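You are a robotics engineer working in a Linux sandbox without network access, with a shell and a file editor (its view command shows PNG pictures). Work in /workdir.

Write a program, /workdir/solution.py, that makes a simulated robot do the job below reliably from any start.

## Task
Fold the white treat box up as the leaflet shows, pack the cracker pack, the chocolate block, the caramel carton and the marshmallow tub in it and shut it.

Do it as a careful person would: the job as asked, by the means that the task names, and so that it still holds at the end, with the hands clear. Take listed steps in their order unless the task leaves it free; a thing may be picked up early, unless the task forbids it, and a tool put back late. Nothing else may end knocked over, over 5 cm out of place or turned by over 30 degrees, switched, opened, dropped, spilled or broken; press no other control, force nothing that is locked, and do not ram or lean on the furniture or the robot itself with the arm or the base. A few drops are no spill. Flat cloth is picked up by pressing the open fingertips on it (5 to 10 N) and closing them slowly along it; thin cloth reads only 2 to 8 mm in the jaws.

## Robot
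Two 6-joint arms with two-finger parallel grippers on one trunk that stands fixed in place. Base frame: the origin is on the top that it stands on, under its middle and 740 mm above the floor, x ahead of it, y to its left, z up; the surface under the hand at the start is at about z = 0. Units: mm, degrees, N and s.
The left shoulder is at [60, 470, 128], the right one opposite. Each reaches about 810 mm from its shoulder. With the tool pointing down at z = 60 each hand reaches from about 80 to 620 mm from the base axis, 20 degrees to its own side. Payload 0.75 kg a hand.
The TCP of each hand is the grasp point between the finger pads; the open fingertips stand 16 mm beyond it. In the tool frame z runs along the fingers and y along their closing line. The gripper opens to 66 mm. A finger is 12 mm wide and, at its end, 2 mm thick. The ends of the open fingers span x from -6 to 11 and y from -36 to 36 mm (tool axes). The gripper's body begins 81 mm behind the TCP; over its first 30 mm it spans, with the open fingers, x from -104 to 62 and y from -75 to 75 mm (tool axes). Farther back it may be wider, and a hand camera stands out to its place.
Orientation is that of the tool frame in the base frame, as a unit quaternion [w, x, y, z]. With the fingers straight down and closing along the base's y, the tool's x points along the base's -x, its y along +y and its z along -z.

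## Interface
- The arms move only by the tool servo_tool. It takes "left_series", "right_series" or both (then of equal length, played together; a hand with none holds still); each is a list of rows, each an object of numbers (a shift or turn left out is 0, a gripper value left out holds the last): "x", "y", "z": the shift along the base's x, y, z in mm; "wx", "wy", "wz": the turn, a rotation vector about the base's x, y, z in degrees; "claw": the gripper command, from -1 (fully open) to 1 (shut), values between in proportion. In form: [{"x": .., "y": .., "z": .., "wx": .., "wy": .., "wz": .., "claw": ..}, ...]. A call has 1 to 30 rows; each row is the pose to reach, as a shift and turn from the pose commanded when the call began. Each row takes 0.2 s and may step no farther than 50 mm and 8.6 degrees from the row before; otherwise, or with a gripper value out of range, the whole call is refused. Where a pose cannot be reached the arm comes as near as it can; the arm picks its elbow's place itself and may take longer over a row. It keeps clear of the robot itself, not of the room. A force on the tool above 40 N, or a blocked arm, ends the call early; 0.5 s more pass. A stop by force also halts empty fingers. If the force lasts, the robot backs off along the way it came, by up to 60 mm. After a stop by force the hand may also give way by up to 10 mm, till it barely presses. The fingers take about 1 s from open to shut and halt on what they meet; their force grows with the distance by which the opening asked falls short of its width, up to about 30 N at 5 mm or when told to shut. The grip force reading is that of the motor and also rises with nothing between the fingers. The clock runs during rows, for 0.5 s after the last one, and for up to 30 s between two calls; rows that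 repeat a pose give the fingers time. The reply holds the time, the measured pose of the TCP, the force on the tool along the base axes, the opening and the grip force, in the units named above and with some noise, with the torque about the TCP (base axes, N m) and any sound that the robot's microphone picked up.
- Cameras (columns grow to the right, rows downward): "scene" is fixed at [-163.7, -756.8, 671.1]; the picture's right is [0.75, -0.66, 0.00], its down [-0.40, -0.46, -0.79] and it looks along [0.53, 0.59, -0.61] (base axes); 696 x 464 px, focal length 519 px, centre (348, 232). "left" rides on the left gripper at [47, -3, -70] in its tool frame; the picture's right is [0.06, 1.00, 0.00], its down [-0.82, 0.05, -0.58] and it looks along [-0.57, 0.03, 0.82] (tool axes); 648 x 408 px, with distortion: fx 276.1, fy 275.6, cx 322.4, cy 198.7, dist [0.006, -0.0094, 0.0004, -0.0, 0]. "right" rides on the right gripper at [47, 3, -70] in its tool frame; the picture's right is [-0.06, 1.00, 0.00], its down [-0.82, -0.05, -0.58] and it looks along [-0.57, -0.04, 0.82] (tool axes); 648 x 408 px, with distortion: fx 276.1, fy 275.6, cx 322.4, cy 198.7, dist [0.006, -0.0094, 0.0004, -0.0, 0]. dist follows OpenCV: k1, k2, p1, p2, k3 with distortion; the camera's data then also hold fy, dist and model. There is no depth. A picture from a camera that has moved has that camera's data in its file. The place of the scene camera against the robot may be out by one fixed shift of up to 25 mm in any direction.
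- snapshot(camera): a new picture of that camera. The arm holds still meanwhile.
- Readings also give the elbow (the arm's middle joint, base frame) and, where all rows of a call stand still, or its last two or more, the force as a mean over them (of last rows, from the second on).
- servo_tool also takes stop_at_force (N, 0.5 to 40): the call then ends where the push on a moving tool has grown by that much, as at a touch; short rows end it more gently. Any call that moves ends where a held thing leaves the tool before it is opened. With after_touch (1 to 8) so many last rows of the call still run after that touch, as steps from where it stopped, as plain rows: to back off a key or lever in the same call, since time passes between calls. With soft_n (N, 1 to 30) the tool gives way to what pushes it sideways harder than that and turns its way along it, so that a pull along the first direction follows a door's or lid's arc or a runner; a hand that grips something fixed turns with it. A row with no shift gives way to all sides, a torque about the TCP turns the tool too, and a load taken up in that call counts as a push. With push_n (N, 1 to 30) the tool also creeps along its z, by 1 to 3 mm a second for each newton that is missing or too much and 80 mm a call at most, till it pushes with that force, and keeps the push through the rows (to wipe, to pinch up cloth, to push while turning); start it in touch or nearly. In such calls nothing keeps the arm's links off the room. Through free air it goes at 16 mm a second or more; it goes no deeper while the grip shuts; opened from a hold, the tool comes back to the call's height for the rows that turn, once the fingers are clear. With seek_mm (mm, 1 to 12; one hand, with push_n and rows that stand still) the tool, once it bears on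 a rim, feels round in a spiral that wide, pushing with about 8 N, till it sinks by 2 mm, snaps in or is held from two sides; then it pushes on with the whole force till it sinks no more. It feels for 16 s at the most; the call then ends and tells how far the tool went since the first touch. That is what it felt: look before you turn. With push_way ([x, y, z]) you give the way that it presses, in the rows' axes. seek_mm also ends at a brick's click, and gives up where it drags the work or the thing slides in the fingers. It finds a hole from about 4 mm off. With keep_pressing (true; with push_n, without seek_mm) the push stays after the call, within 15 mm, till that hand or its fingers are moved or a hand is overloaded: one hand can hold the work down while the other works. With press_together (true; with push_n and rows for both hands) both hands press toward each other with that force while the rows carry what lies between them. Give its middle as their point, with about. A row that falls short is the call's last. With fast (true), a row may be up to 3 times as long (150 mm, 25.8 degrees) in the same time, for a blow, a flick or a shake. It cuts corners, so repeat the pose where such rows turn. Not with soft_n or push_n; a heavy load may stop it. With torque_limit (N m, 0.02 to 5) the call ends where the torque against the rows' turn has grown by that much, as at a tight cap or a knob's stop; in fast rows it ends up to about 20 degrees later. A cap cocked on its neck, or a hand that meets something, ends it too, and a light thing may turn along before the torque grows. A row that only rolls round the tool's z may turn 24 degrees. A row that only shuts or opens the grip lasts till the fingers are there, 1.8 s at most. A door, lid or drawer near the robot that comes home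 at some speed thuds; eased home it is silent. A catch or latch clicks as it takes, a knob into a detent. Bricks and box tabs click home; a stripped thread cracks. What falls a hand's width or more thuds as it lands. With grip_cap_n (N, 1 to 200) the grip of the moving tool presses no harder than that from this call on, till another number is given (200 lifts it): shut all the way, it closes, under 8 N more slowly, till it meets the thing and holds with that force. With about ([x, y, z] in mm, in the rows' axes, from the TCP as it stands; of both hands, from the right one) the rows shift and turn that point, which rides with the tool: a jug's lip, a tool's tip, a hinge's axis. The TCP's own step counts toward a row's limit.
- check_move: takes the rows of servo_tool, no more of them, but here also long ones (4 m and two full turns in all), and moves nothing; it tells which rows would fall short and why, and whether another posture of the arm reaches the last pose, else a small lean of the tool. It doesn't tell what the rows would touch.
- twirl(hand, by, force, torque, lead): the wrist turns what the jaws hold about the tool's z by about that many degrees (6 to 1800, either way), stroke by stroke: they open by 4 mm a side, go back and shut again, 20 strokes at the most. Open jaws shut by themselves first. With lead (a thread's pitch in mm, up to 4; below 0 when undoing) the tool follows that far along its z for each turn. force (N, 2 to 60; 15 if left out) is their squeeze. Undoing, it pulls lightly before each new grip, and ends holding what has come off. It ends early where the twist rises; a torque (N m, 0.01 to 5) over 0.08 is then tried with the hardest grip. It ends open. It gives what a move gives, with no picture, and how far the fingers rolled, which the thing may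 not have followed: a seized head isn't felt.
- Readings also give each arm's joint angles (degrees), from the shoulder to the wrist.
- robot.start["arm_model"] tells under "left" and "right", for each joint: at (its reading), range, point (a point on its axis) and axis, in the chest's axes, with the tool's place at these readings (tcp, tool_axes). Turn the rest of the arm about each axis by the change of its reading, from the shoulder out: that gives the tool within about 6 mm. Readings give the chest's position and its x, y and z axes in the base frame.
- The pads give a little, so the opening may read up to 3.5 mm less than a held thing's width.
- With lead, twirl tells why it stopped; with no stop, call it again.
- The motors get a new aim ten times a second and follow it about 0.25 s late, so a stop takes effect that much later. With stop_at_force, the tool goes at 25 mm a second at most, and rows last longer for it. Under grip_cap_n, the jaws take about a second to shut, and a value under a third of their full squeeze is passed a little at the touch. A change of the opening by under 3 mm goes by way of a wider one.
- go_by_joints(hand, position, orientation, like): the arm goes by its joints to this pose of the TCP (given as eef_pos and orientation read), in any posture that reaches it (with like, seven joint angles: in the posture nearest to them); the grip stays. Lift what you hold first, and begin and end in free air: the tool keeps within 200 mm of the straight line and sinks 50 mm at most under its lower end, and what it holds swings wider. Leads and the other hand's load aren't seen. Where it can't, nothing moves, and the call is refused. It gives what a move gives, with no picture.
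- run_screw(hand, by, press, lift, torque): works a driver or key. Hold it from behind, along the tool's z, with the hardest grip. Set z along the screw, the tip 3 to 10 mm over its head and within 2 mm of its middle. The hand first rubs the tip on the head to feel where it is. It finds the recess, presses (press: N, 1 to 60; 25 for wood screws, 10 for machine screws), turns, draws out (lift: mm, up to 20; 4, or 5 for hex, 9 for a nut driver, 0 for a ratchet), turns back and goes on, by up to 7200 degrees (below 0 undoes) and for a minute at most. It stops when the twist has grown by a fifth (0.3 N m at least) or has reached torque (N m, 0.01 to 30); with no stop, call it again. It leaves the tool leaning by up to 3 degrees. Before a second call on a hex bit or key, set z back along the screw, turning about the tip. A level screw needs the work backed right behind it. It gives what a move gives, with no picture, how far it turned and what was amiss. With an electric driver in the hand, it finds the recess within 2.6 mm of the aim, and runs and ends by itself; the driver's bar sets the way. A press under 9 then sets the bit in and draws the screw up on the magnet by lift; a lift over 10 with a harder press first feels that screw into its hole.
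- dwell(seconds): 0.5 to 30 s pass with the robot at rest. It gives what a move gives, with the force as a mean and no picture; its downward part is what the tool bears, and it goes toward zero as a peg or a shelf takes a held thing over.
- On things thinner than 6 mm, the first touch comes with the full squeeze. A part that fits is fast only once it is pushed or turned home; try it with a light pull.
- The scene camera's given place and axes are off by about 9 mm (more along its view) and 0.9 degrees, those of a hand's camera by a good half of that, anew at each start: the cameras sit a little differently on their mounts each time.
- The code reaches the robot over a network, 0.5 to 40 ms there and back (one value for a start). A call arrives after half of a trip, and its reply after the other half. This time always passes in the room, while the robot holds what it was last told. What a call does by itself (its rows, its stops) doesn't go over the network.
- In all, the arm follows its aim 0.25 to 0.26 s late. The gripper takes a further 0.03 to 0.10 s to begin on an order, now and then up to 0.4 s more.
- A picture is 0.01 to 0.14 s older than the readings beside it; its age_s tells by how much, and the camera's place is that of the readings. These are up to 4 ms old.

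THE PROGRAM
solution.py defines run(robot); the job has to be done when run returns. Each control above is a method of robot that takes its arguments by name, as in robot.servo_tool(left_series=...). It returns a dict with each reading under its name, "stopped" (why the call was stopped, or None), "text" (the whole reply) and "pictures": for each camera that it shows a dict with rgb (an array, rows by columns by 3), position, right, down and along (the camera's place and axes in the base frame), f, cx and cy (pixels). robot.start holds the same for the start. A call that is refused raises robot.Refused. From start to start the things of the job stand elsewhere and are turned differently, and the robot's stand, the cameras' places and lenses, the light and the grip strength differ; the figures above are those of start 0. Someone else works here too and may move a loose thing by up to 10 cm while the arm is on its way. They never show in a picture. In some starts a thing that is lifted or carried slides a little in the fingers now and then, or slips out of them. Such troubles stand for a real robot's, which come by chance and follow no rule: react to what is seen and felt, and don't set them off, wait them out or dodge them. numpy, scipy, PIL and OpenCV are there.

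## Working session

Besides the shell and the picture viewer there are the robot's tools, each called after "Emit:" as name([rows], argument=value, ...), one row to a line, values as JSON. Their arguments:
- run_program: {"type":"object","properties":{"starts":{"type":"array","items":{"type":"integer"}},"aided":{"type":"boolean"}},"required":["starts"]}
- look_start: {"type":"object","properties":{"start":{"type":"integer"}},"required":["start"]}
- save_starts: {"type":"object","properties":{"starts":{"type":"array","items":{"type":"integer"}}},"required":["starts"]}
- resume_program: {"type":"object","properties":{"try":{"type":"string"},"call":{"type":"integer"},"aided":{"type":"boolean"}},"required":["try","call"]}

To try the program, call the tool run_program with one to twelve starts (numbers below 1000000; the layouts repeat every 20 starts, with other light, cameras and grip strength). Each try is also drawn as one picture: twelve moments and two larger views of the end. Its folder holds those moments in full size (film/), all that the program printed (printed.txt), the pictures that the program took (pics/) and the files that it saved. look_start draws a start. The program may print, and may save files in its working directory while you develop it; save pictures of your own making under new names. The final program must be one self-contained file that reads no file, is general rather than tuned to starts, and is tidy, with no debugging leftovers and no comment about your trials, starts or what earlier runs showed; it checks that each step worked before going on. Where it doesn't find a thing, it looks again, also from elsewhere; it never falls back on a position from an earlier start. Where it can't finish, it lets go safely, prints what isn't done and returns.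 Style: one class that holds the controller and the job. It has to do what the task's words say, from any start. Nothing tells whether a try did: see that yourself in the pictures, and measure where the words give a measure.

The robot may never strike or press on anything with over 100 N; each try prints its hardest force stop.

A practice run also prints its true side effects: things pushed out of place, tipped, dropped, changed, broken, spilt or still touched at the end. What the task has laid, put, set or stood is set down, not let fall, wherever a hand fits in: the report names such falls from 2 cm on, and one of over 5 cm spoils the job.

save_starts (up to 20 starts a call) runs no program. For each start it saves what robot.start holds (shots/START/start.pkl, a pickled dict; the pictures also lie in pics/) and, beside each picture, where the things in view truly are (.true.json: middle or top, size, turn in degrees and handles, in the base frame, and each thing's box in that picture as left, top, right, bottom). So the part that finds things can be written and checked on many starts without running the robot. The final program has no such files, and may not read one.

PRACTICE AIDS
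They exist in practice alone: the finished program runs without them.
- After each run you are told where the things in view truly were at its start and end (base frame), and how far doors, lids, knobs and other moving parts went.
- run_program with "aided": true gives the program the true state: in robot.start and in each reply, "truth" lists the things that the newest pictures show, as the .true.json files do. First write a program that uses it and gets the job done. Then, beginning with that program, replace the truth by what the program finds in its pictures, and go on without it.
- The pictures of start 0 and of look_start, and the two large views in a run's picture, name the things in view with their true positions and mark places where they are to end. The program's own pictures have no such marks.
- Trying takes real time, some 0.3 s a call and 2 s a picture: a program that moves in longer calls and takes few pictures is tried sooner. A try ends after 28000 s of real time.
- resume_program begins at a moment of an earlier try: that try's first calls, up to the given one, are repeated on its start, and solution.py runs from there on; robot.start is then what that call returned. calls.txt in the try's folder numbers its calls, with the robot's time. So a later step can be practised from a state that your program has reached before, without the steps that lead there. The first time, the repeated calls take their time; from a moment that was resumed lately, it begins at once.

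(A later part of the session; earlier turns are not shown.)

```bash
cd /workdir; cat > src/sum.py <<'E'
import sys,glob,re
for d in sorted(glob.glob(f'/workdir/runs/{sys.argv[1]}*')):
    L=open(d+'/out.txt').read().split('\n'); o=[]
    for l in L:
        if '#' in l:
            t=l.split()[1]; k=l.count('|')-l.count('slide'); lim={'#rfs':7,'#rns':7,'#cfw':5,'#cnw':5,'#cf':4,'#rbw':3,'#sl':3,'#ciw':3}.get(t,2)
            if k>lim or l.count('slide')>2 or re.search('!|ERR|share|~',l) or l.count('survey')>(t in('#ffc','#ft')) or l.count(' l')+l.count(' r')>1: o.append(l[:int(sys.argv[2]) if len(sys.argv)>2 else 200])
        elif 'DONE' in l or 'FAILED' in l or 'Error' in l or 'cal False' in l: o.append(l[:100])
    print(d[-3:],' ; '.join(o))
E
python src/sum.py 065
```

```text
303 350 #rns | !364 force | slide | |RS4 |RS24 |RS64 |RS70 |RS80 |RS84 ; 488 #tffei | LFE~-2/-16 slide | |LS82 LFE93 ; 582 #rfwoe | !605 force |LFE93 RFE91 FW57 WT21 IW18 ERR[-8  0  0] FW~88/57 share0.48 !629 force |LFE93 RFE91 FW58 WT24 share0.33 !653 force |LFE93 RFE91 FW58 WT26 share0.45 !677 force |LFE93 RFE91 FW5 ; 742 #pth | | | !776 force | !788 force | !800 force ; 802 FAILED
304 147 #scba r l ; 259 #rfs | !272 force | |LS20 |LS26 |LS63 slide | |LS71 |LS79 |LS84 |LS86 ; 528 #tffei | LFE~-3/-12 slide | |LS83 LFE93 ; 622 #rfwoe | !645 force |LFE93 RFE93 FW60 WT6 FW~1/60 share0.44 !670 force |LS69 RS67 LFE93 RFE93 FW63 WT15 share0.27 !695 force |LS69 RS67 LFE93 RFE93 FW63 WT28 IW14 WT~84/28 IW~84/14 share0.47 |LFE1 ; 842 FAILED
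306 481 #tffei | LFE~-3/-16 slide | |LS83 LFE93 ; 594 #rfwoe | !617 force |LFE93 RFE93 FW59 WT2 ERR[-15   0   0] share0.48 slide |FW56 !661 force |LS68 LFE93 RFE93 FW61 WT2 ERR[-17  -1   0] share0.54 slide |FW59 !705 force |LS68 LFE93 RFE93 FW62 !730 ; 827 FAILED
308 589 #rfwoe | !612 force |LFE93 RFE91 FW58 IW~4/24 share0.53 slide |FW55 !655 force |LFE93 RFE91 FW60 ERR[-2 26 -1] share0.41 slide | !699 force |LS69 LFE93 RFE91 FW61 WT2 ERR[-3 28  0] share0.31 slide ; 816 FAILED
309 613 #rfwoe | !636 force |LS76 LFE93 RFE94 FW54 WT24 IW18 WT~92/24 IW~92/18 share0.54 |LS89 RS89 LFE90 RFE90 FW90 WT78 IW101 ERR[  0 -10   0] WT~57/78 IW~45/101 ; 853 #cnw | slide | | |RW5 |RW20 |RW68 |RW93 ; 1080 #pcp | l !1094 force | survey l !1136 force | survey l !1178 force | survey l !1220 force | survey survey l !1290 force | l !1306 force | l !1322 force | survey l ; 1372 FAILED
312 329 #rns | slide | | |RS4 | |RS33 |RS69 !437 force |RS79 slide | |RS84 ; 481 #tffei | LFE~-3/-15 slide | |LS82 LFE91 ; 594 #rfwoe | !617 force |LFE91 RFE92 FW60 WT14 ERR[-14   0   0] FW~93/60 share0.48 !642 force |LS68 LFE91 RFE92 FW62 WT36 IW15 ERR[-17  -8   0] IW~70/15 share0.49 slide |FW57 WT33 share0.45 !686 force ; 921 #cnw | slide | RW~-6/1 | |RW5 RW~-1/5 |RW21 |RW68 |RW94 ; 1268 #sl | |BW91 LID63 !1298 force | ERR[ 0 12  0] BW~70/86 LID~98/82 |RBE89 share0.48 !1332 force | ERR[ 1 11  0] BW~70/86 LID~98/82 |IW85 share0.31 !1366 force | ERR[-5 11  1] LID~62/82 share0.32 !1 ; 1420 FAILED
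313 160 #sctm | slide | slide | slide | ; 605 #rfwoe | !628 force |LFE90 RFE93 FW60 WT1 ERR[-15  -3   0] FW~93/60 WT~21/1 slide |FW57 WT~21/1 !675 force |LS68 RS67 LFE90 RFE93 FW67 ERR[-15   9   0] FW~93/67 WT~22/2 share0.55 !703 force |LS68  ; 848 FAILED
315 220 #rfs | slide | |LS13 |LS28 |LS48 |LS69 |LS79 slide | |LS83 | ; 376 #rns | slide | !405 force | |RS4 | |RS34 |RS69 !482 force |RS75 slide | |RS81 |RS85 ; 650 #rfwoe | |LS89 RS89 FW90 WT78 IW101 ERR[ 0 13  0] IW~70/101 ; 882 #cnw | slide | | | | |RW6 |RW33 |RW69 |RW94 ; 1251 #sl | |BW91 LID64 |BW88 LID94 FL86 ERR[6 1 0] LID~78/94 ; 1291 DONE t=2301
316 243 #rfs | slide | | |LS12 |LS25 |LS38 slide | |LS67 |LS80 |LS83 slide | |LS87 ; 568 #tffei | LFE~-3/-29 slide | LFE~-3/-29 |LS83 LFE90 ; 677 #rfwoe | |LS89 RS89 RFE90 FW90 WT77 IW102 ERR[-3 -9  0] ; 728 #tfbei | LBE~-2/-29 slide | LBE~-1/-29 |LBE92 ; 1243 #sl | |BW90 LID64 !1273 force | ERR[ 1 10  0] |RBE89 share0.37 |LID94 FL85 ; 1318 DONE t=2375
317 248 #rfs | slide | |LS4 !294 force | |LS24 slide | |LS35 |LS70 slide | |LS80 LFE0 |LS84 ; 561 #tffei | LFE~-2/-9 slide | |LFE94 ; 655 #rfwoe | |LS88 RS88 LFE90 RFE90 FW90 WT70 IW108 ERR[ 0 14  0] IW~76/108 ; 694 #pth | | | ; 803 #cfw | slide | | |LW5 | slide | |LW39 |LW72 slide |RS86 |LW95 ; 1273 #sl | |LBE97 RBE97 BW91 LID68 ERR[-2 18 -1] share0.37 |LFE94 RFE93 WT45 IW53 BW87 LID82 FL54 LID~62/82 share0.33 |FW33 RBE92 FL60 ERR[-4 23 -1] share0.34 |LS90 RS90 LFE82 RFE82 FW20 LID94 FL76 ER ; 1345 DONE t=2428
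318 106 #scpa l !116 stopped in row 7 (left hand): the held thing left  ; 345 #rns | !359 force | slide | |RS11 |RS30 |RS69 |RS79 |RS83 RS~71/83 ; 514 #tnfei | slide | RFE~-3/-12 |RS80 RFE92 ; 581 #rfwoe | !604 force |LFE90 RFE92 FW60 WT9 share0.53 !629 force |LS68 RS66 LFE90 RFE92 FW62 WT20 share0.50 slide | ERR[-14  -2   0] WT~77/20 IW~79/17 !673 the inner wall does not pass over the ears ; 726 #tfbei | !741 force | slide | |LBE91 ; 817 #cfw | slide | |LW7 |LW26 |LW45 slide | |LW75 |LW94 ; 1297 DONE t=2320
319 472 #tffei | LFE~-3/-12 slide | |LS81 LFE91 ; 518 #tnfei | RFE~-3/-12 slide | |RS81 RFE91 ; 563 #ciw | WT~16/0 IW~-18/0 | ; 585 #rfwoe | !608 force |LFE91 RFE91 FW61 WT1 share0.46 slide | !652 force |LS67 RS67 LFE91 RFE91 FW63 WT3 ERR[-3  7  1] share0.44 !677 force |LS67 RS67 LFE91 RFE91 FW63 WT3 !702 force |LS67 RS67 LFE9 ; 819 FAILED
```

```bash
cd /workdir/src && python fw.py 065_start303:590:605 065_start304:630:645 065_start306:600:617 065_start308:597:612 065_start309:620:636 065_start313:612:628 065_start315:658:673 065_start316:685:700 065_start317:663:678 065_start318:590:604 065_start319:593:608 | sed 's/[0-9]*://g'
```

```text
065_start303 77/7/29(46,126)F11,-1 93/7/24(91,64)F14,3 100/21/37(78,59)F7,16 94/10/22(90,62)F-9,0 98/16/27(85,61)F1,11 99/20/32(83,59)F2,18 97/38/34(82,57)F-4,24 97/40/31(82,56)F5,27 97/44/28(81,56)F11,29 99/45/24(80,56)F3,3
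065_start304 77/10/24(47,127)F12,-1 92/8/18(92,64)F13,3 100/18/29(80,60)F6,14 94/7/16(95,57)F-10,-3 98/7/15(91,55)F11,6 102/7/15(87,54)F7,16 102/7/15(86,54)F10,21 104/7/15(86,54)F12,26 104/7/15(85,53)F6,31 106/9/15(83,53)F6,4
065_start306 76/7/25(48,126)F11,-1 93/7/20(91,62)F14,2 101/16/31(79,59)F9,17 95/4/17(93,58)F-9,-1 99/4/16(90,55)F6,7 102/4/16(88,54)F9,15 103/4/16(87,54)F11,22 104/4/16(86,53)F15,29 104/4/16(85,53)F17,31 105/6/16(84,54)F4,3
065_start308 70/8/40(47,125)F11,0 92/4/26(93,63)F12,4 98/14/43(82,59)F8,16 93/3/26(95,59)F-9,-1 96/2/24(93,56)F9,10 100/2/24(90,55)F5,18 101/2/24(88,55)F13,24 102/2/24(88,55)F15,29 102/2/24(87,55)F14,32 103/3/24(87,55)F1,2
065_start309 76/7/28(47,126)F11,-0 92/6/22(91,64)F11,4 95/28/36(80,58)F5,14 91/15/22(92,61)F-8,0 94/24/26(87,59)F6,9 95/30/31(85,58)F5,16 94/40/31(84,56)F7,23 94/46/30(84,55)F11,26 93/49/29(84,55)F10,30 94/52/23(83,55)F4,3
065_start313 77/7/24(47,126)F10,-1 92/6/18(92,63)F13,4 101/14/28(79,59)F6,15 93/1/15(96,55)F-6,-4 98/1/15(90,54)F3,9 102/1/15(87,54)F2,17 102/1/15(87,54)F9,23 103/1/15(86,53)F10,27 104/1/15(85,53)F13,29 106/6/15(83,53)F-2,5
065_start315 70/8/39(48,127)F12,-0 92/5/29(91,65)F10,4 92/38/50(81,56)F4,14 84/25/33(95,62)F-3,2 89/32/37(88,59)F6,8 88/45/47(87,56)F4,16 88/49/47(86,55)F8,22 88/98/54(86,42)F-8,17 89/97/61(85,36)F-4,13 89/97/62(78,22)F7,2
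065_start316 70/9/39(47,127)F11,0 91/6/28(92,64)F11,4 92/40/50(81,56)F5,13 83/28/35(94,63)F-6,0 87/38/43(87,58)F3,7 85/51/48(86,54)F-1,16 85/70/52(86,49)F2,15 89/94/66(85,37)F-8,11 89/94/66(84,33)F-9,12 89/95/64(78,22)F7,2
065_start317 76/8/28(46,128)F10,-0 92/7/22(91,66)F11,2 92/49/35(81,56)F2,13 83/35/23(93,63)F-8,0 87/46/26(88,59)F4,7 84/66/33(88,54)F1,13 83/85/33(88,49)F3,16 83/85/33(88,49)F5,21 83/85/33(88,49)F9,24 89/97/57(78,26)F4,3
065_start318 77/7/26(47,126)F10,-1 93/7/22(90,63)F13,3 100/25/34(77,57)F-2,16 94/12/19(91,59)F-9,-0 98/17/21(86,58)F6,9 102/14/17(86,53)F3,16 102/12/17(86,54)F8,21 103/13/17(85,53)F12,27 104/14/17(84,53)F11,30 105/15/17(83,53)F6,3
065_start319 76/8/28(47,126)F12,-0 93/6/21(92,63)F13,4 102/15/33(79,59)F5,16 94/2/18(95,56)F-9,-3 100/2/18(90,55)F4,8 103/2/18(87,54)F5,17 104/2/18(86,54)F7,23 105/2/18(86,54)F10,29 106/2/18(85,54)F12,30 107/5/18(83,53)F-4,5
```

```bash
cd /workdir/src && python show.py 065_start317 680 685 l WT IW; python show.py 065_start316 702 707 l WT IW;  python show.py 065_start315 675 680 l WT IW; echo; python show.py 065_start309 1086 1096 l; grep '^[0-9]* !' ../runs/065_start309/out.txt | cut -c1-70 | tail -9
```

```text
680 L[-3.2 87.7 18.6] off[-3 -1 5] t-0.1 F[1 1 17] w20.7 g10 box[249 -81 -3] WT=96 IW=63  
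681 L[-3. 84.5 6.4] off[-3 -2 0] t-0.3 F[-1 2 -3] w29.1 g2 WT=96 IW=60  
682 L[-2.7 93.3 6.5] off[-3 3 -1] t0.7 F[-3 6 0] w8.4 g24 WT=70 IW=110  
683 L[-1.5 91.6 8.5] off[-1 1 0] t0.3 F[0 2 -2] w19.2 g0 WT=70 IW=109  
684 L[-0.2 89.7 101.7] off[0 -1 2] t-0.4 F[4 -8 1] w19.2 g0 WT=70 IW=109  
685 L[-0. 90. 101.8] off[0 -1 2] t-0.4 F[4 -7 1] w19.2 g0 WT=70 IW=109  
702 L[-3.2 87.7 16.9] off[-2 0 4] t0.3 F[-1 2 15] w21.4 g10 box[248 -85 -2] WT=96 IW=64  
703 L[-2.6 84.3 3.1] off[-2 -1 -3] t0.3 F[0 -2 -2] w29.3 g2 WT=94 IW=61  
704 L[-2.5 93.7 3.5] off[-1 5 -4] t1.2 F[2 -6 -3] w8.3 g22 WT=71 IW=109  
705 L[-1.4 90.6 4.4] off[0 2 -4] t0.4 F[3 -8 -4] w19.3 g0 WT=76 IW=103  
706 L[-0.7 88.4 99.8] off[0 0 0] t0.0 F[3 -8 0] w19.3 g0 WT=77 IW=102  
707 L[-0.7 88.4 100. ] off[0 0 0] t-0.1 F[2 -6 0] w19.3 g0 WT=77 IW=102  
675 L[-2.3 87.6 17.3] off[-3 0 4] t-0.1 F[0 -1 18] w21.0 g13 box[247 -86 -2] WT=95 IW=64  
676 L[-1.9 84.2 4.1] off[-2 -1 -2] t0.2 F[0 -3 0] w28.8 g0 WT=96 IW=60  
677 L[-1.8 94.1 4. ] off[-2 4 -4] t0.9 F[-3 4 -6] w8.2 g28 WT=71 IW=109  
678 L[-0.7 92. 6.2] off[-1 2 -2] t0.4 F[-1 3 -2] w19.2 g0 WT=76 IW=103  
679 L[-0.8 89.5 99.8] off[-1 0 0] t-0.1 F[2 -6 0] w19.2 g0 WT=77 IW=102  
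680 L[-0.8 89.4 100. ] off[-1 0 0] t-0.1 F[2 -5 1] w19.2 g0 WT=78 IW=101  

1088 L[-249.3 197.5 120.1] off[1 -2 2] t-0.3 F[0 1 4] w65.3 g0 box[295 80 0]  
1090 L[-250.8 207.8 94.6] off[0 -3 1] t-0.1 F[1 -3 3] w65.3 g0  
1092 L[-258.5 205.2 69.5] off[0 -2 1] t-0.1 F[-2 -5 2] w65.3 g0  
1093 L[-257.8 206.9 45.4] off[1 -1 -1] t-0.3 F[0 -2 -2] w65.3 g0  
1094 L[-258.4 197.9 29.4] off[0 0 0] t1.6 F[0 -3 -1] w65.6 g1 STOP 
1095 L[-258.4 198.4 29.4] off[0 0 0] t1.5 F[0 -4 2] w65.6 g0  
1096 L[-257.9 202.6 98.6] off[0 5 -1] t1.1 F[0 5 -2] w65.3 g0  
687 !  click, click WT89 IW90
808 ! row 6 (right hand): left the tool  LW65
1094 ! row 6 (left hand):  at 58 N n  
1136 ! row 6 (left hand):  at 51 N n  
1178 ! row 6 (left hand):  at 56 N n  
1220 ! row 6 (left hand):  at 54 N n  
1290 ! row 6 (left hand):  at 57 N n  
1306 ! row 6 (left hand):  at 54 N n  
1322 ! row 6 (left hand):  at 59 N n  
```

```bash
cd /workdir/src && python show.py 065_start317 700 730 l WT IW | cut -c1-120 | awk 'NR%1==0' | grep -v 'L\[[^]]* 1[0-9][0-9]\.' ; cat > sc.py <<'E'
# sc.py TRY:n:cam ... -> montage of the first snapshot of that camera at or after call n
from load import *
ims=[]
for a in sys.argv[1:]:
    d,n,c=a.split(':'); d=glob.glob(f'/workdir/runs/{d}*')[0]; L=pickle.load(open(d+'/log.pkl','rb')); snaps=[l for l in L if l['tag']=='snap']
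    files=sorted(glob.glob(d+'/pics/*.png'),key=lambda f:int(os.path.basename(f).split('_')[0]))[-len(snaps):]
    f=[f for f,l in zip(files,snaps) if l['n']>=int(n) and list(l['pictures'])[0][0]==c][0]; ims.append(cv2.resize(cv2.imread(f)[...,::-1],(648,420)))
mont(ims,min(2,len(ims)))
E
python sc.py 065_start309:1086:s 065_start309:1091:l; python - <<'E'
from load import *
L=pickle.load(open('/workdir/runs/065_start309/log.pkl','rb'))
for l in L:
    if l['n'] in(1093,1094,1336,1337,1338) and l['tag']=='move': J=job(l); J.reading=l; print(l['n'],J.pose(LEFT)[0],J.pose(LEFT)[1][:,0],J.joints(LEFT),J.treats['cracker pack'],[ (t['centre'],t['yaw']) for t in pickle.loads(l['state'])[2].values() if t['name']=='cracker pack'])
E
```

```text
702 L[-1.3 84.4 83.6] off[-2 -3 8] t-0.1 F[-1 2 1] w65.7 g0 box[249 -82 -3] WT=70 IW=108  
703 L[-1. 84.7 65.2] off[-1 -3 2] t-0.1 F[5 -10 1] w65.7 g0 WT=70 IW=108  
704 L[-1.7 87.2 53.1] off[-2 0 2] t-0.2 F[-3 6 17] w65.7 g0 WT=70 IW=108  
705 L[-1.5 87.3 53.2] off[-2 0 2] t-0.2 F[1 -2 1] w65.7 g1 WT=70 IW=108  
706 L[-0.1 87.8 99.8] off[0 1 0] t-0.2 F[2 -8 -1] w65.7 g0 WT=70 IW=108  
714 L[2.1 87.8 78.4] off[2 1 2] t0.0 F[2 -2 3] w65.7 g0 WT=70 IW=108  
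715 L[1.5 88.9 62.4] off[1 2 -1] t-0.1 F[1 -3 -1] w65.7 g0 WT=70 IW=108  
716 L[1. 85.1 53.1] off[0 -2 2] t-0.1 F[0 0 23] w65.7 g0 WT=70 IW=107  
717 L[1.1 85.9 53.4] off[0 -1 2] t-0.2 F[-3 7 -2] w65.7 g0 WT=70 IW=107  
726 L[2.4 84.7 82.5] off[2 -2 7] t0.2 F[3 -4 2] w65.7 g0 WT=70 IW=107  
727 L[2. 85.2 62. ] off[1 -1 -1] t0.0 F[4 -7 0] w65.7 g0 WT=70 IW=107  
728 L[0.5 87.4 53. ] off[0 1 2] t-0.1 F[4 -7 27] w65.7 g0 WT=71 IW=107  
729 L[-0.7 87. 54.5] off[-2 1 4] t-0.2 F[-4 8 -2] w65.7 g0 WT=70 IW=107  
1093 [ 36.5 286.5  45.4] [ 0.7  0.7 -0. ] [ 96.7 -23.6 146.8   1.3  55.4 -38.1] [ 38.9 290.   44. ] [([48.0, 276.0, 15.0], -91.0)]
1094 [ 35.9 277.6  29.4] [ 0.7  0.7 -0. ] [ 97.2 -21.  148.6   0.6  48.6 -36.7] [ 38.9 290.   44. ] [([48.0, 266.0, 15.0], -90.0)]
1336 [ 34.7 281.8 118.1] [ 0.  1. -0.] [ 97.2 -30.2 136.1   1.2  72.5   6.7] [ 36.9 245.   56. ] [([48.0, 227.0, 15.0], -84.0)]
1338 [ 31.  213.3 106.9] [0. 1. 0.] [ 96.  -14.9 126.2   1.2  67.7   5.4] [ 36.9 245.   56. ] [([48.0, 227.0, 15.0], -84.0)]
```

View /workdir/tmp/a.png

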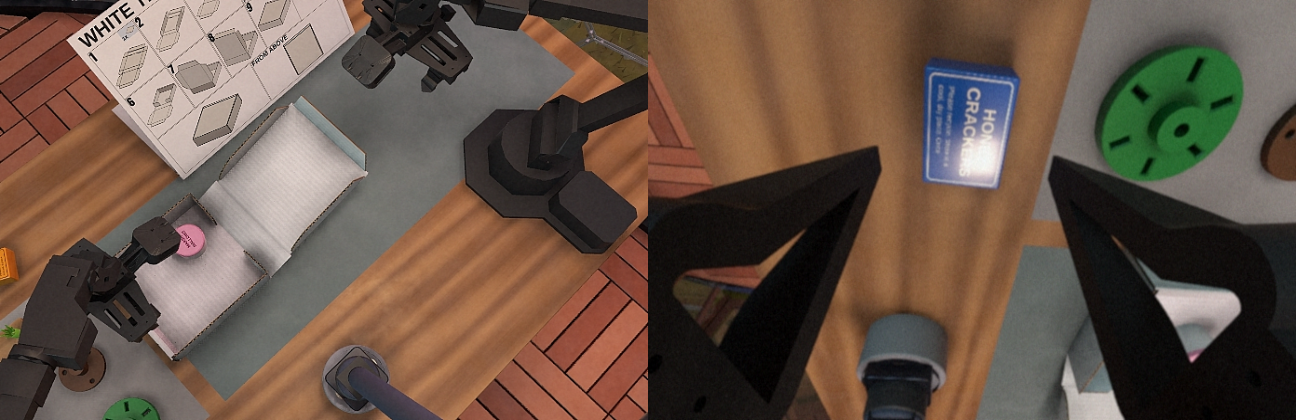

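```bash
cd /workdir/src && cat > mktreat.py <<'E'
# close views of treats with truth -> /workdir/data/treat_*.pkl
from load import *
for d in sorted(sum((glob.glob(f'/workdir/runs/{a}*') for a in sys.argv[1:]),[])):
    L=pickle.load(open(d+'/log.pkl','rb')); want={}
    for l in L:
        if l['tag']=='snap' and 'scene' not in l['pictures']:
            (h,p),=l['pictures'].items()
            for t in l.get('truth',[]):
                if t['name'] in TREATS and norm(vec(*t['centre'][:2])-p['position'][:2])<100 and p['position'][2]<225: want.setdefault(l['n'],[]).append(t)
    J,V,L=load(d,lambda n:n in want); out=[]
    for v in V:
        j=job(v.log); j.aim_view(v)
        for t in want[v.n]:
            u=SimpleNamespace(hand=v.hand,q=v.q,lens={k:x for k,x in v.lens.items() if k!='rgb'},colour=v.colour.round().astype('u1'),free=v.free.astype('u1'),place=v.place,axes=v.axes)
            pose=vec(*t['centre'][:2],t['yaw']); px=J.project(u,vec(*pose[:2],25))
            if 60<px[0]<590 and 30<px[1]<330 and J.pick(v.free,px[None])[0]>.5: out.append((d[-3:],v.n,t['name'],pose,u,j.white))
    pickle.dump(out,open(f'/workdir/data/treat_{os.path.basename(d)}.tp','wb')); print(d[-3:],len(out),end='; ')
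E
cat > evt.py <<'E'
from load import *
from multiprocessing import Pool
J=TreatBoxJob.__new__(TreatBoxJob); cv2.setNumThreads(1)
def one(f):
    R=[]
    for d,n,name,pose,u,white in pickle.load(open(f,'rb')):
        J.white=white; u.colour=u.colour.astype('f4'); u.free=u.free.astype('f4')
        s,p=J.match_treat(u,name,pose,130); s2,p2=J.match_treat(u,name,p,6,1.); e=p2-pose; e[2]=0 if name==TUB else wrap(e[2],180); R.append((d,n,name[:5],s,s2,e))
    return R
R=sum(Pool(2).map(one,sorted(glob.glob(f'/workdir/data/treat_{sys.argv[1]}*'))),[])
for k in 'marsh crack caram choco'.split():
    r=[x for x in R if x[2]==k]; E=np.array([x[5] for x in r]); print(k,len(r),'score',np.percentile([100*x[3] for x in r],(1,5,50)),'pos',np.percentile(norm(E[:,:2]),(50,95)),'yaw',np.percentile(abs(E[:,2]),(50,95)))
print(*['%s:%d %s %.2f %s;'%(*x[:4],x[5].round().astype(int)) for x in R if norm(x[5][:2])>9 or abs(x[5][2])>6][:25])
E
python mktreat.py 059 065; time python evt.py 0
```

```text
300 23; 301 43; 302 52; 305 21; 307 24; 310 23; 311 42; 314 30; 303 23; 304 28; 306 22; 308 24; 309 79; 312 42; 313 23; 315 42; 316 47; 317 49; 318 47; 319 23; marsh 156 score [49.4 64.1 76.8] pos [4.1 7.1] yaw [0. 0.]
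crack 252 score [35.5 38.6 63.5] pos [ 4.5 24.1] yaw [ 1. 62.]
caram 156 score [33.2 38.1 59.2] pos [4.1 8.5] yaw [1. 3.]
choco 143 score [41.4 46.9 76.7] pos [4. 8.] yaw [1. 2.]
301:48 crack 0.47 [-14   2   7]; 302:1088 crack 0.47 [15  0 -2]; 307:76 crack 0.79 [-8  6  2]; 307:78 crack 0.78 [-8  6  2]; 307:108 crack 0.79 [-7  6  2]; 307:110 crack 0.79 [-7  6  2]; 307:128 caram 0.57 [-8  6  2]; 307:130 caram 0.55 [-9  5  2]; 307:146 choco 0.76 [-9  5  0]; 307:148 choco 0.75 [-9  6  0]; 311:81 caram 0.57 [ 9 -2  0]; 311:97 crack 0.39 [ 16  19 -62]; 311:99 crack 0.39 [ 17  18 -62]; 311:107 crack 0.35 [ 15  18 -50]; 311:109 crack 0.40 [ 17  18 -62]; 311:117 crack 0.36 [ 15  18 -66]; 311:119 crack 0.39 [ 17  18 -62]; 311:127 crack 0.36 [ 16  19 -66]; 311:129 crack 0.40 [ 16  18 -62]; 311:137 crack 0.39 [ 16  18 -62]; 311:139 crack 0.42 [ 16  18 -62]; 311:147 crack 0.38 [ 16  19 -62]; 311:149 crack 0.39 [ 17  18 -62]; 311:157 crack 0.37 [-10  17  -2]; 311:159 crack 0.38 [ 17  18 -62];
real	2m33.046s
user	4m30.523s
sys	0m2.019s
```

```bash
cd /workdir/src && cat > vt.py <<'E'
from load import *
J=TreatBoxJob.__new__(TreatBoxJob); ims=[]
for a in sys.argv[1:]:
    d0,n0,k=a.split(':')
    for d,n,name,pose,u,white in pickle.load(open(sorted(glob.glob(f'/workdir/data/treat_*{d0}.tp'))[-1],'rb')):
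        if n>=int(n0) and name.startswith(k):
            J.white=white; u.colour=u.colour.astype('f4'); u.free=u.free.astype('f4'); ims.append(J.plan(u,pose,60,TREATS[name].size[2],.6)[1][::-1]*190); break
mont(ims,6)
E
python vt.py 311:97:cr 311:157:cr 302:1088:cr 301:48:cr 309:1091:cr 309:1337:cr 303:70:ca 304:70:ca 306:70:ca 312:70:ca 316:1000:ca 318:1000:ca 303:70:ch 304:70:ch 308:70:ch 317:1000:ch 315:70:ma 316:1000:ma
```

```text
(no output)
```

View /workdir/tmp/a.png

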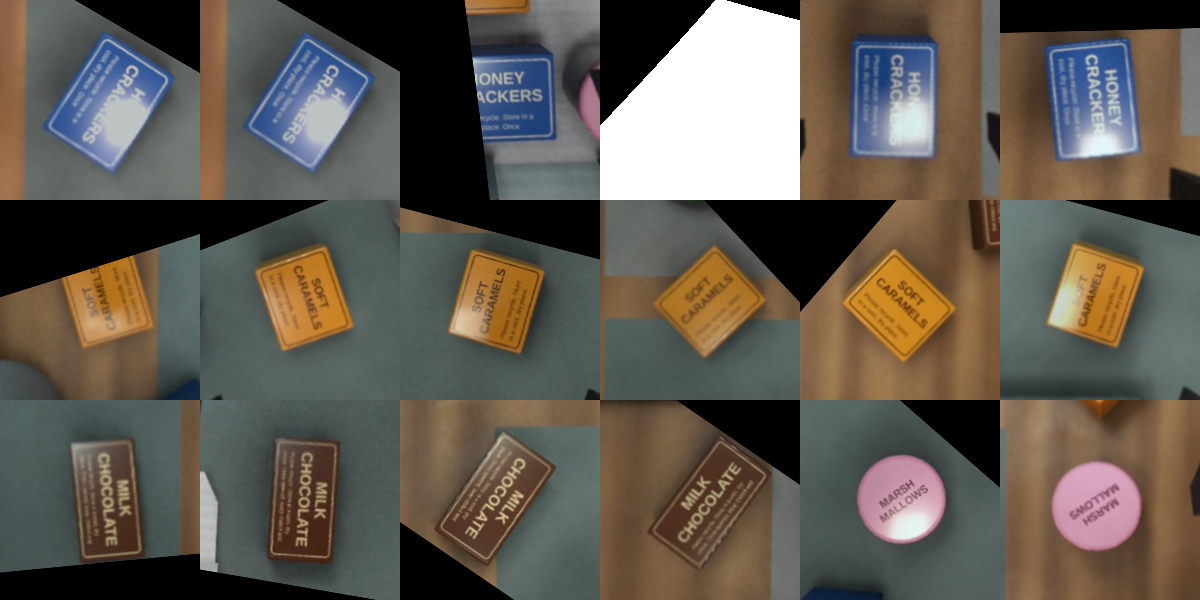

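```bash
cd /workdir/src && python - <<'E'
from ed import *
f='d_treats.py'
between(f,"    @staticmethod\n    def label(","    def match_treat",'''    @staticmethod
    def edge_field(image, faint):
        """Directions of an image's edges as doubled angles; all but faint edges count alike."""
        down, across = np.gradient(np.atleast_3d(image), axis=(0, 1))
        field = np.dstack([(across ** 2 - down ** 2).sum(2), 2 * (across * down).sum(2)])
        return np.float32(field / ((across ** 2 + down ** 2).sum(2, keepdims=True) + faint ** 2))

    def patterns(self, name, yaw, cell):
        """The print on a treat's top and the edge field of its outline, turned by yaw."""
        treat, (ink, top) = TREATS[name], np.zeros((2, 401, 401), np.float32)
        for half, y, height in treat.lines:
            corners = np.rint(200 + 4 * np.array([(-half, y - height / 2), (half, y + height / 2)]))
            cv2.rectangle(ink, *corners.astype(int), 1, -1)
        corner = 2 * np.array(treat.size[:2])
        if name == TUB:
            cv2.circle(top, (200, 200), corner[0], 1, -1)
        else:
            cv2.rectangle(top, 200 - corner, 200 + corner, 1, -1)
            cv2.rectangle(ink, 212 - corner, 188 + corner, 1, 5)

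        def turned(image, margin):
            half = int(((corner[0] if name == TUB else norm(corner)) / 4 + margin) / cell)
            turn = cv2.getRotationMatrix2D((200, 200), -yaw, 1 / (4 * cell))
            turn[:, 2] += half - 200
            return cv2.warpAffine(cv2.GaussianBlur(image, (0, 0), 6), turn, (2 * half + 1,) * 2)

        return turned(ink, -3), self.edge_field(turned(top, 5), .3 * cell)

''')
between(f,"        window = self.label(","            if score.max() > best",'''        window = self.patterns(name, 0, cell)[0].shape
        spread = np.sqrt(abs(cv2.blur(ink ** 2, window) - cv2.blur(ink, window) ** 2) + .025 ** 2)
        edges = self.edge_field(np.log(colour + .15), .03 * cell) * free[..., None]
        best = 0, None
        for yaw in np.arange(0, 360, 4 * cell):
            label, outline = self.patterns(name, yaw, cell)
            printed = cv2.matchTemplate(ink, label, cv2.TM_CCOEFF) / (label.size * label.std())
            shaped = cv2.matchTemplate(edges, outline, cv2.TM_CCORR) / norm(outline).sum()
            both = (np.pad(printed, len(label) // 2) / spread).clip(0) * np.pad(shaped, len(outline) // 2)
            score = np.sqrt(both.clip(0)) * (.55 + .45 * likeness)
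''')
sub(f,"radius + 45,","radius + 50,")
sub('evt.py',"        J.white=white;","        if np.size(white[u.hand])<3: continue\n        J.white=white;")
sub('evt.py',"R.append((d,n,name[:5],s,s2,e))","R.append((d,n,name[:5],s,s2,e,false(u,name,pose)))")
sub('evt.py',"def one(f)","""def false(u,name,pose):
    f=u.free.copy(); px=J.project(u,vec(*pose[:2],25)); r=norm(J.project(u,vec(pose[0]+55,pose[1],25))-px); u=SimpleNamespace(**vars(u)); u.free=cv2.circle(f,px.astype(int),int(r),0,-1); return J.match_treat(u,name,pose,200)[0]
def one(f)""")
sub('evt.py',"'pos',","'false',np.percentile([100*x[6] for x in r],(50,95,100)),'pos',")
sub('evt.py',"if norm(x[5][:2])>9 or","if norm(x[5][:2])>11 or")
E
time python evt.py 0
```

```text
Still running in the background as job /tmp/bash_jobs.1000/674dd846116a (pid 10145).
```

```bash
cd /workdir/runs; grep -h click 0[56]*/out.txt | cut -c1-50 | tr '\n' ';'; cd ../src; python show.py 065_start312 1289 1298 l BW LID FL LW RW | cut -c1-130;  python show.py 065_start316 1264 1274 l BW LID FL LW RW | cut -c1-130; python show.py 065_start315 1272 1282 l BW LID FL LW RW| cut -c1-130; cat /tmp/bash_jobs.1000/674dd846116a/stdout
```

```text
617 !  click, click WT=88 IW=91;584 !  click, click LS=89 RS=89 FW=90 WT=80 IW=98;594 !  click, click LS89 RS89 FW90 WT81 IW98;614 !  click, click WT89 IW90;591 !  click, click WT84 IW95;725 !  click, click LFE124 RFE123 FW79 WT90 IW90;741 !  click, click LFE127 RFE126 FW88;760 !  click, click LFE126 RFE126 FW87;779 !  click, click LFE127 RFE126 FW89;798 !  click, click LFE127 RFE126 FW87;817 !  click, click LFE127 RFE126 FW88;836 !  click, click LFE128 RFE127 FW90 IW87;687 !  click, click WT89 IW90;737 !  click, click WT88 IW91;699 !  click, click WT90 IW90;726 !  click, click WT89 IW90;724 !  click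, click WT86 IW93;1290 L[0.9 160.3 153.4] off[1 0 3] t-10.1 F[3 -3 3] w66.1 g0 box[294 81 1] BW=91 LID=63 LW=94 RW=89 FL=62  
1291 L[0.3 63.9 129.9] off[-1 1 0] t-4.7 F[1 -1 -1] w66.1 g0 BW=91 LID=63 LW=94 RW=89 FL=62  
1292 L[2.2 67.4 109.2] off[1 0 1] t-5.2 F[-1 1 -1] w53.5 g0 BW=91 LID=66 LW=94 RW=89 FL=62  
1293 L[1.9 67.7 109.4] off[1 0 1] t-5.0 F[-1 2 -2] w53.5 g0 BW=90 LID=66 LW=94 RW=89 FL=62  
1294 L[1.8 66.9 96.5] off[1 -1 0] t-14.6 F[2 -2 0] w49.7 g0 BW=88 LID=72 LW=94 RW=89 FL=73  
1295 L[1.6 62.8 95.3] off[0 -2 0] t-21.2 F[1 0 1] w45.1 g1 BW=87 LID=73 LW=94 RW=89 FL=87  
1296 L[1.4 57.7 96.1] off[0 -4 2] t-27.5 F[0 2 0] w40.2 g1 BW=88 LID=71 LW=94 RW=89 FL=108  
1297 L[1. 63.4 69.5] off[0 -3 1] t-36.2 F[-2 2 -3] w40.2 g0 BW=89 LID=80 LW=94 RW=89 FL=108  
1298 L[1. 73.5 83.2] off[0 0 0] t3.9 F[2 -2 5] w61.2 g0 BW=86 LID=82 LW=94 RW=89 FL=88 STOP 
1265 L[4.1 159.6 152.3] off[2 -1 2] t-10.2 F[1 -1 1] w65.9 g0 box[294 79 1] BW=91 LID=63 LW=95 RW=90 FL=64  
1266 L[3.6 63.4 130. ] off[2 0 0] t-4.5 F[2 -1 0] w65.9 g0 BW=90 LID=63 LW=95 RW=90 FL=64  
1267 L[2.2 68.6 107.7] off[0 1 0] t-5.0 F[-2 4 -2] w53.5 g1 BW=91 LID=66 LW=95 RW=90 FL=64  
1268 L[2.1 68.7 107.9] off[0 1 0] t-5.0 F[0 -1 0] w53.5 g0 BW=90 LID=66 LW=95 RW=90 FL=64  
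1269 L[1.5 68. 96. ] off[0 0 -1] t-14.5 F[-2 2 -1] w49.6 g0 BW=90 LID=70 LW=95 RW=90 FL=76  
1270 L[1. 63.9 95.2] off[-1 -1 0] t-21.2 F[2 0 1] w44.9 g1 BW=89 LID=72 LW=95 RW=90 FL=90  
1271 L[0.6 58.3 97.4] off[-1 -3 3] t-27.6 F[1 2 0] w40.2 g0 BW=89 LID=70 LW=95 RW=90 FL=108  
1272 L[0.8 63.7 69.8] off[-1 -3 1] t-36.3 F[5 -3 0] w40.3 g2 BW=90 LID=79 LW=95 RW=90 FL=110  
1273 L[1.6 73.3 83.7] off[0 0 0] t3.8 F[-1 3 4] w62.2 g0 BW=86 LID=82 LW=95 RW=90 FL=88 STOP 
1274 L[1.4 72.5 83.6] off[0 -1 0] t3.7 F[-1 4 -1] w65.9 g0 BW=86 LID=82 LW=95 RW=90 FL=88  
1273 L[1.5 159.4 152.4] off[2 -1 2] t-10.2 F[1 -1 -1] w66.0 g0 box[295 78 0] BW=91 LID=63 LW=94 RW=90 FL=60  
1274 L[2.2 63.9 130.9] off[3 1 1] t-4.9 F[-2 4 -4] w66.0 g0 BW=91 LID=63 LW=94 RW=90 FL=60  
1275 L[-1.7 66.5 107.2] off[-1 -1 -1] t-4.8 F[2 -1 0] w53.6 g0 BW=90 LID=67 LW=94 RW=90 FL=64  
1276 L[-2.1 66.7 107.5] off[-1 -1 -1] t-4.8 F[1 -2 -1] w53.6 g0 BW=90 LID=67 LW=94 RW=90 FL=64  
1277 L[-2.4 66. 96.1] off[-2 -2 -1] t-14.5 F[1 -1 0] w50.2 g0 BW=86 LID=75 LW=94 RW=90 FL=73  
1278 L[-2.9 61.5 94.9] off[-2 -3 0] t-21.0 F[2 -1 2] w45.6 g1 BW=87 LID=73 LW=94 RW=90 FL=93  
1279 L[-2.7 55.3 97. ] off[-2 -6 3] t-27.4 F[4 -2 2] w40.0 g1 BW=87 LID=72 LW=94 RW=90 FL=112  
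1280 L[-2.7 61.2 69.6] off[-2 -5 1] t-36.2 F[2 0 -2] w39.8 g1 BW=88 LID=81 LW=94 RW=90 FL=112  
1281 L[-3.4 82.9 50. ] off[-3 0 -3] t8.5 F[-4 4 1] w60.0 g0 BW=88 LID=94 LW=94 RW=90 FL=86  
1282 L[-2.3 81.7 152.5] off[-1 -1 1] t-0.2 F[2 -1 0] w60.2 g0 BW=88 LID=94 LW=94 RW=90 FL=86  
```

```bash
cd /workdir/src && python - <<'E'
from ed import *
f='f_fold.py'
between(f,"    def crease_wall_top(self):","    def roll_front(",'''    def crease_wall_top(self):
        """Breaks the creases of the front wall's narrow top with a long lever, then presses close
        to them to bring the top down onto the ears."""
        self.move(LEFT, self.over_front(45, -25, 70), self.over_front(45, -40, 35), self.over_front(48, -5),
                  *(self.over_front(angle, 10, push=4) for angle in range(56, 93, 6)), settle=0)
        self.roll_front(np.r_[16:59:6])
        self.move(LEFT, *(self.over_front(angle, 15) for angle in (91, 70, 45)), self.over_front(42, 35, 13),
                  *(self.over_front(angle, 50, 13, 5) for angle in range(52, 83, 6)), step=7, settle=0,
                  slippery=True)
        for bend, press in (70, 8), (80, 16), (90, 22), (100, 26), (110, 28):
            self.move(LEFT, self.over_front(83, bend, 13, press=press), settle=1, slippery=True)

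''')
sub(f,"def over_front(self, angle, bend, radius=13,","def over_front(self, angle, bend, radius=22,")
between(f,"    def pinch_front(self):","    def lock_front(",'''    def pinch_front(self):
        """Pinches the foot of the inner wall home, rocking so that its tabs ride over the floor,
        and strokes it down so that they catch in their slots."""
        rocking = (86, 8, 29, 0, (0, 0, -2)), (90, 10, 0, 0, (0, 3, 2)), (93, 9, 0, -9, (0, 6, 5))
        for y, z, opening, tilt, force in rocking * 4:
            self.move(LEFT, self.at(0, y, z, rot(x=tilt) @ DOWN, opening, force), step=4, jaw=5,
                      settle=4, slippery=True)
            if self.opening(LEFT) < 11:
                self.move(LEFT, self.at(0, 94, 4, DOWN, 0, (0, 3, -18)), self.at(0, 94, 4, DOWN, 20),
                          step=2, jaw=5, slippery=True, grip_cap_n=13)
                break

''')
between(f,"        self.hold(LEFT, 0, 88, ACROSS[LEFT], 16","    # ------------------------------------------------------------------ the lid",'''        if self.attempt:
            self.travel(LEFT, *self.at(0, 91, 70, DOWN, 36)[:3])
            self.approach(LEFT, self.at(0, 90, 25))
            self.pinch_front()
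            self.let_go()
        self.hold(LEFT, 0, 88, ACROSS[LEFT], 18 + 2 * self.attempt, WALL + CARD)
        self.let_go()
        return self.heard.count("click") > 1 - self.attempt // 3

''')
sub(f,"for turn in (163, 166, 169)), step=5","for turn in (163, 167, 171)), step=5")
sub(f,"((170, 3, -10), (175, 4, 5), (181, 8, 8))","((173.5, 4, -10), (177, 4, 5), (181, 8, 8))")
E
cat /tmp/bash_jobs.1000/674dd846116a/stdout
```

```text
(no output)
```

```bash
cat /tmp/bash_jobs.1000/674dd846116a/std*; cd /workdir/src; cat ev.py ov.py mkdata.py; python mkdata.py 065 | tail -1
```

```text
real	10m36.192s
user	18m56.166s
sys	0m3.810s
marsh 156 score [51.4 60.9 77.3] false [20.  30.4 32.7] pos [4.1 7.1] yaw [0. 0.]
crack 250 score [32.5 37.2 59.1] false [16.8 25.  28.9] pos [4.1 6.4] yaw [1. 2.]
caram 154 score [38.5 43.  59.5] false [18.6 27.  30.5] pos [3.6 7.4] yaw [1. 2.]
choco 143 score [36.3 41.2 59.5] false [21.  32.3 33.8] pos [4.  8.5] yaw [1. 2.]
309:1113 crack 0.31 [-5 19  2]; 309:1239 crack 0.34 [-6 23  3];
# ev.py PATTERN [thresh]
from cases import *
from multiprocessing import Pool
def one(c):
    J,V=setup(c); t=time.time(); P=tuple('wall top' if n=='inner wall' else n for n in c['panels']); J.fit_box(V,P,0); return J.box,J.angles,J.share,time.time()-t
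if __name__=='__main__':
    C=[c for c in cases(sys.argv[1]) if c['tbox'] is not None]; R=Pool(2).map(one,C); E=[]
    G={}
    for c,(b,a,sh,t) in zip(C,R):
        e=wrap(b-c['tbox']); P=list(c['panels']); T=c['tang']
        da=[a[n]-T[n]+(a['inner wall']-T['inner wall'])*(n=='wall top')+(a['wall top']-T['wall top'])*(n=='inner wall')+(a['back wall']-T['back wall'])*(n=='lid') for n in P]
        G.setdefault(tuple(n.replace('far ','').replace('near ','') for n in P) or (c['st']['k'] or 0)//8,[]).append([*e,sh,t,*da])
        if norm(e)>5 or sh<.5 or da and max(map(abs,da))>(4 if len(P)<2 else 9): print(c['d'][:3]+c['d'][9:],c['n'],e.round(1),'%.2f'%sh,' '.join('%s %.0f/%.0f'%(SN[n],a[n],T[n]) for n in P))
    for k,g in G.items(): g=np.array(g); print(k,len(g),'mean',np.delete(g,3,1).mean(0),'sd',np.delete(g,[3,4],1).std(0),'share %.2f %.2f'%(g[:,3].min(),g[:,3].mean()))
# ov.py 058:572 ...  overlay of the fit (suffix t: truth)
from cases import *
ims=[]
for a in sys.argv[1:]:
    p,n=a.split(':'); c=[c for c in cases(p) if c['n']==int(n.rstrip('t'))][0]; J,V=setup(c)
    if n[-1]=='t': J.box,J.angles=c['tbox'],dict(c['tang'],floor=0)
    else: J.fit_box(V,tuple('wall top' if n=='inner wall' else n for n in c['panels']),0)
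    im=[draw(J,v,J.box,J.angles) for v in V]; ims+=im+[im[0]*0]*(3-len(im))
mont(ims,3,.7)
# mkdata.py dirs... -> /workdir/data/<dir>.pkl : list of fit cases
from load import *
os.makedirs('/workdir/data',exist_ok=True)
for d in sys.argv[1:]:
    L=pickle.load(open(d+'/log.pkl','rb'))
    files=sorted(glob.glob(d+'/pics/*.png'),key=lambda f:int(os.path.basename(f).split('_')[0])); snaps=[l for l in L if l['tag']=='snap']; files=files[len(files)-len(snaps):]; k=0; S=[]; C=[]
    for l in L:
        if 'left_eef_pos' in l: rd={a:b for a,b in l.items() if a.startswith(('left_','right_'))}
        if l['tag']=='snap':
            (h,p),=l['pictures'].items(); f=files[k]; k+=1
            if h!='scene': S.append((h,p,os.path.abspath(f),rd))
        if 'fit' in l and 'state' in l:
            st=pickle.loads(l['state'])[0]
            C.append(dict(n=l['n'],snaps=S[-l['fit'][0]:],panels=l['fit'][1],box=l['fit'][2],angles=l['fit'][3],tbox=None if l['tbox'] is None else l['tbox']+st['shift'],tang=l['tang'],st={a:st.get(a) for a in('offsets','mount','white','k','attempt','box','angles')},d=os.path.basename(d)))
    pickle.dump(C,open('/workdir/data/'+os.path.basename(d)+'.pkl','wb')); print(d,len(C),end='; ')Traceback (most recent call last):
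  File "/workdir/src/mkdata.py", line 5, in <module>
    L=pickle.load(open(d+'/log.pkl','rb'))
                  ~~~~^^^^^^^^^^^^^^^^^^^
FileNotFoundError: [Errno 2] No such file or directory: '065/log.pkl'
```

```bash
cd /workdir/src && python - <<'E'
from ed import *
f='d_treats.py'
sub(f,"(sure or score > .5)","(sure or score > .42)"); sub(f,"if score > .45:","if score > .38:")
sub(f,"(tip, tool), step=8, settle=4)","(tip, tool), step=5, settle=4)")
E
python mkdata.py ../runs/065* >/dev/null; python ov.py 065_start315:689 065_start312:1309 2>&1 | tail -1; python - <<'E'
from cases import *
for s in ('315','312','317','316'): print(s,[(c['n'],c['panels'][0][:5]) for c in cases('065_start'+s) if len(c['panels'])>1])
E
```

```text
IndexError: list index out of range
315 [(657, 'front'), (689, 'front'), (1258, 'back '), (1290, 'back ')]
312 [(601, 'front'), (629, 'front'), (654, 'front'), (673, 'front'), (698, 'front'), (727, 'front'), (1275, 'back '), (1310, 'back '), (1344, 'back '), (1378, 'back '), (1394, 'back ')]
317 [(662, 'front'), (694, 'front'), (1280, 'back '), (1312, 'back '), (1344, 'back ')]
316 [(684, 'front'), (716, 'front'), (1250, 'back '), (1285, 'back '), (1317, 'back ')]
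```

```bash
cd /workdir/src && python ov.py 065_start315:689 065_start312:1310 065_start312:629
```

```text
(no output)
```

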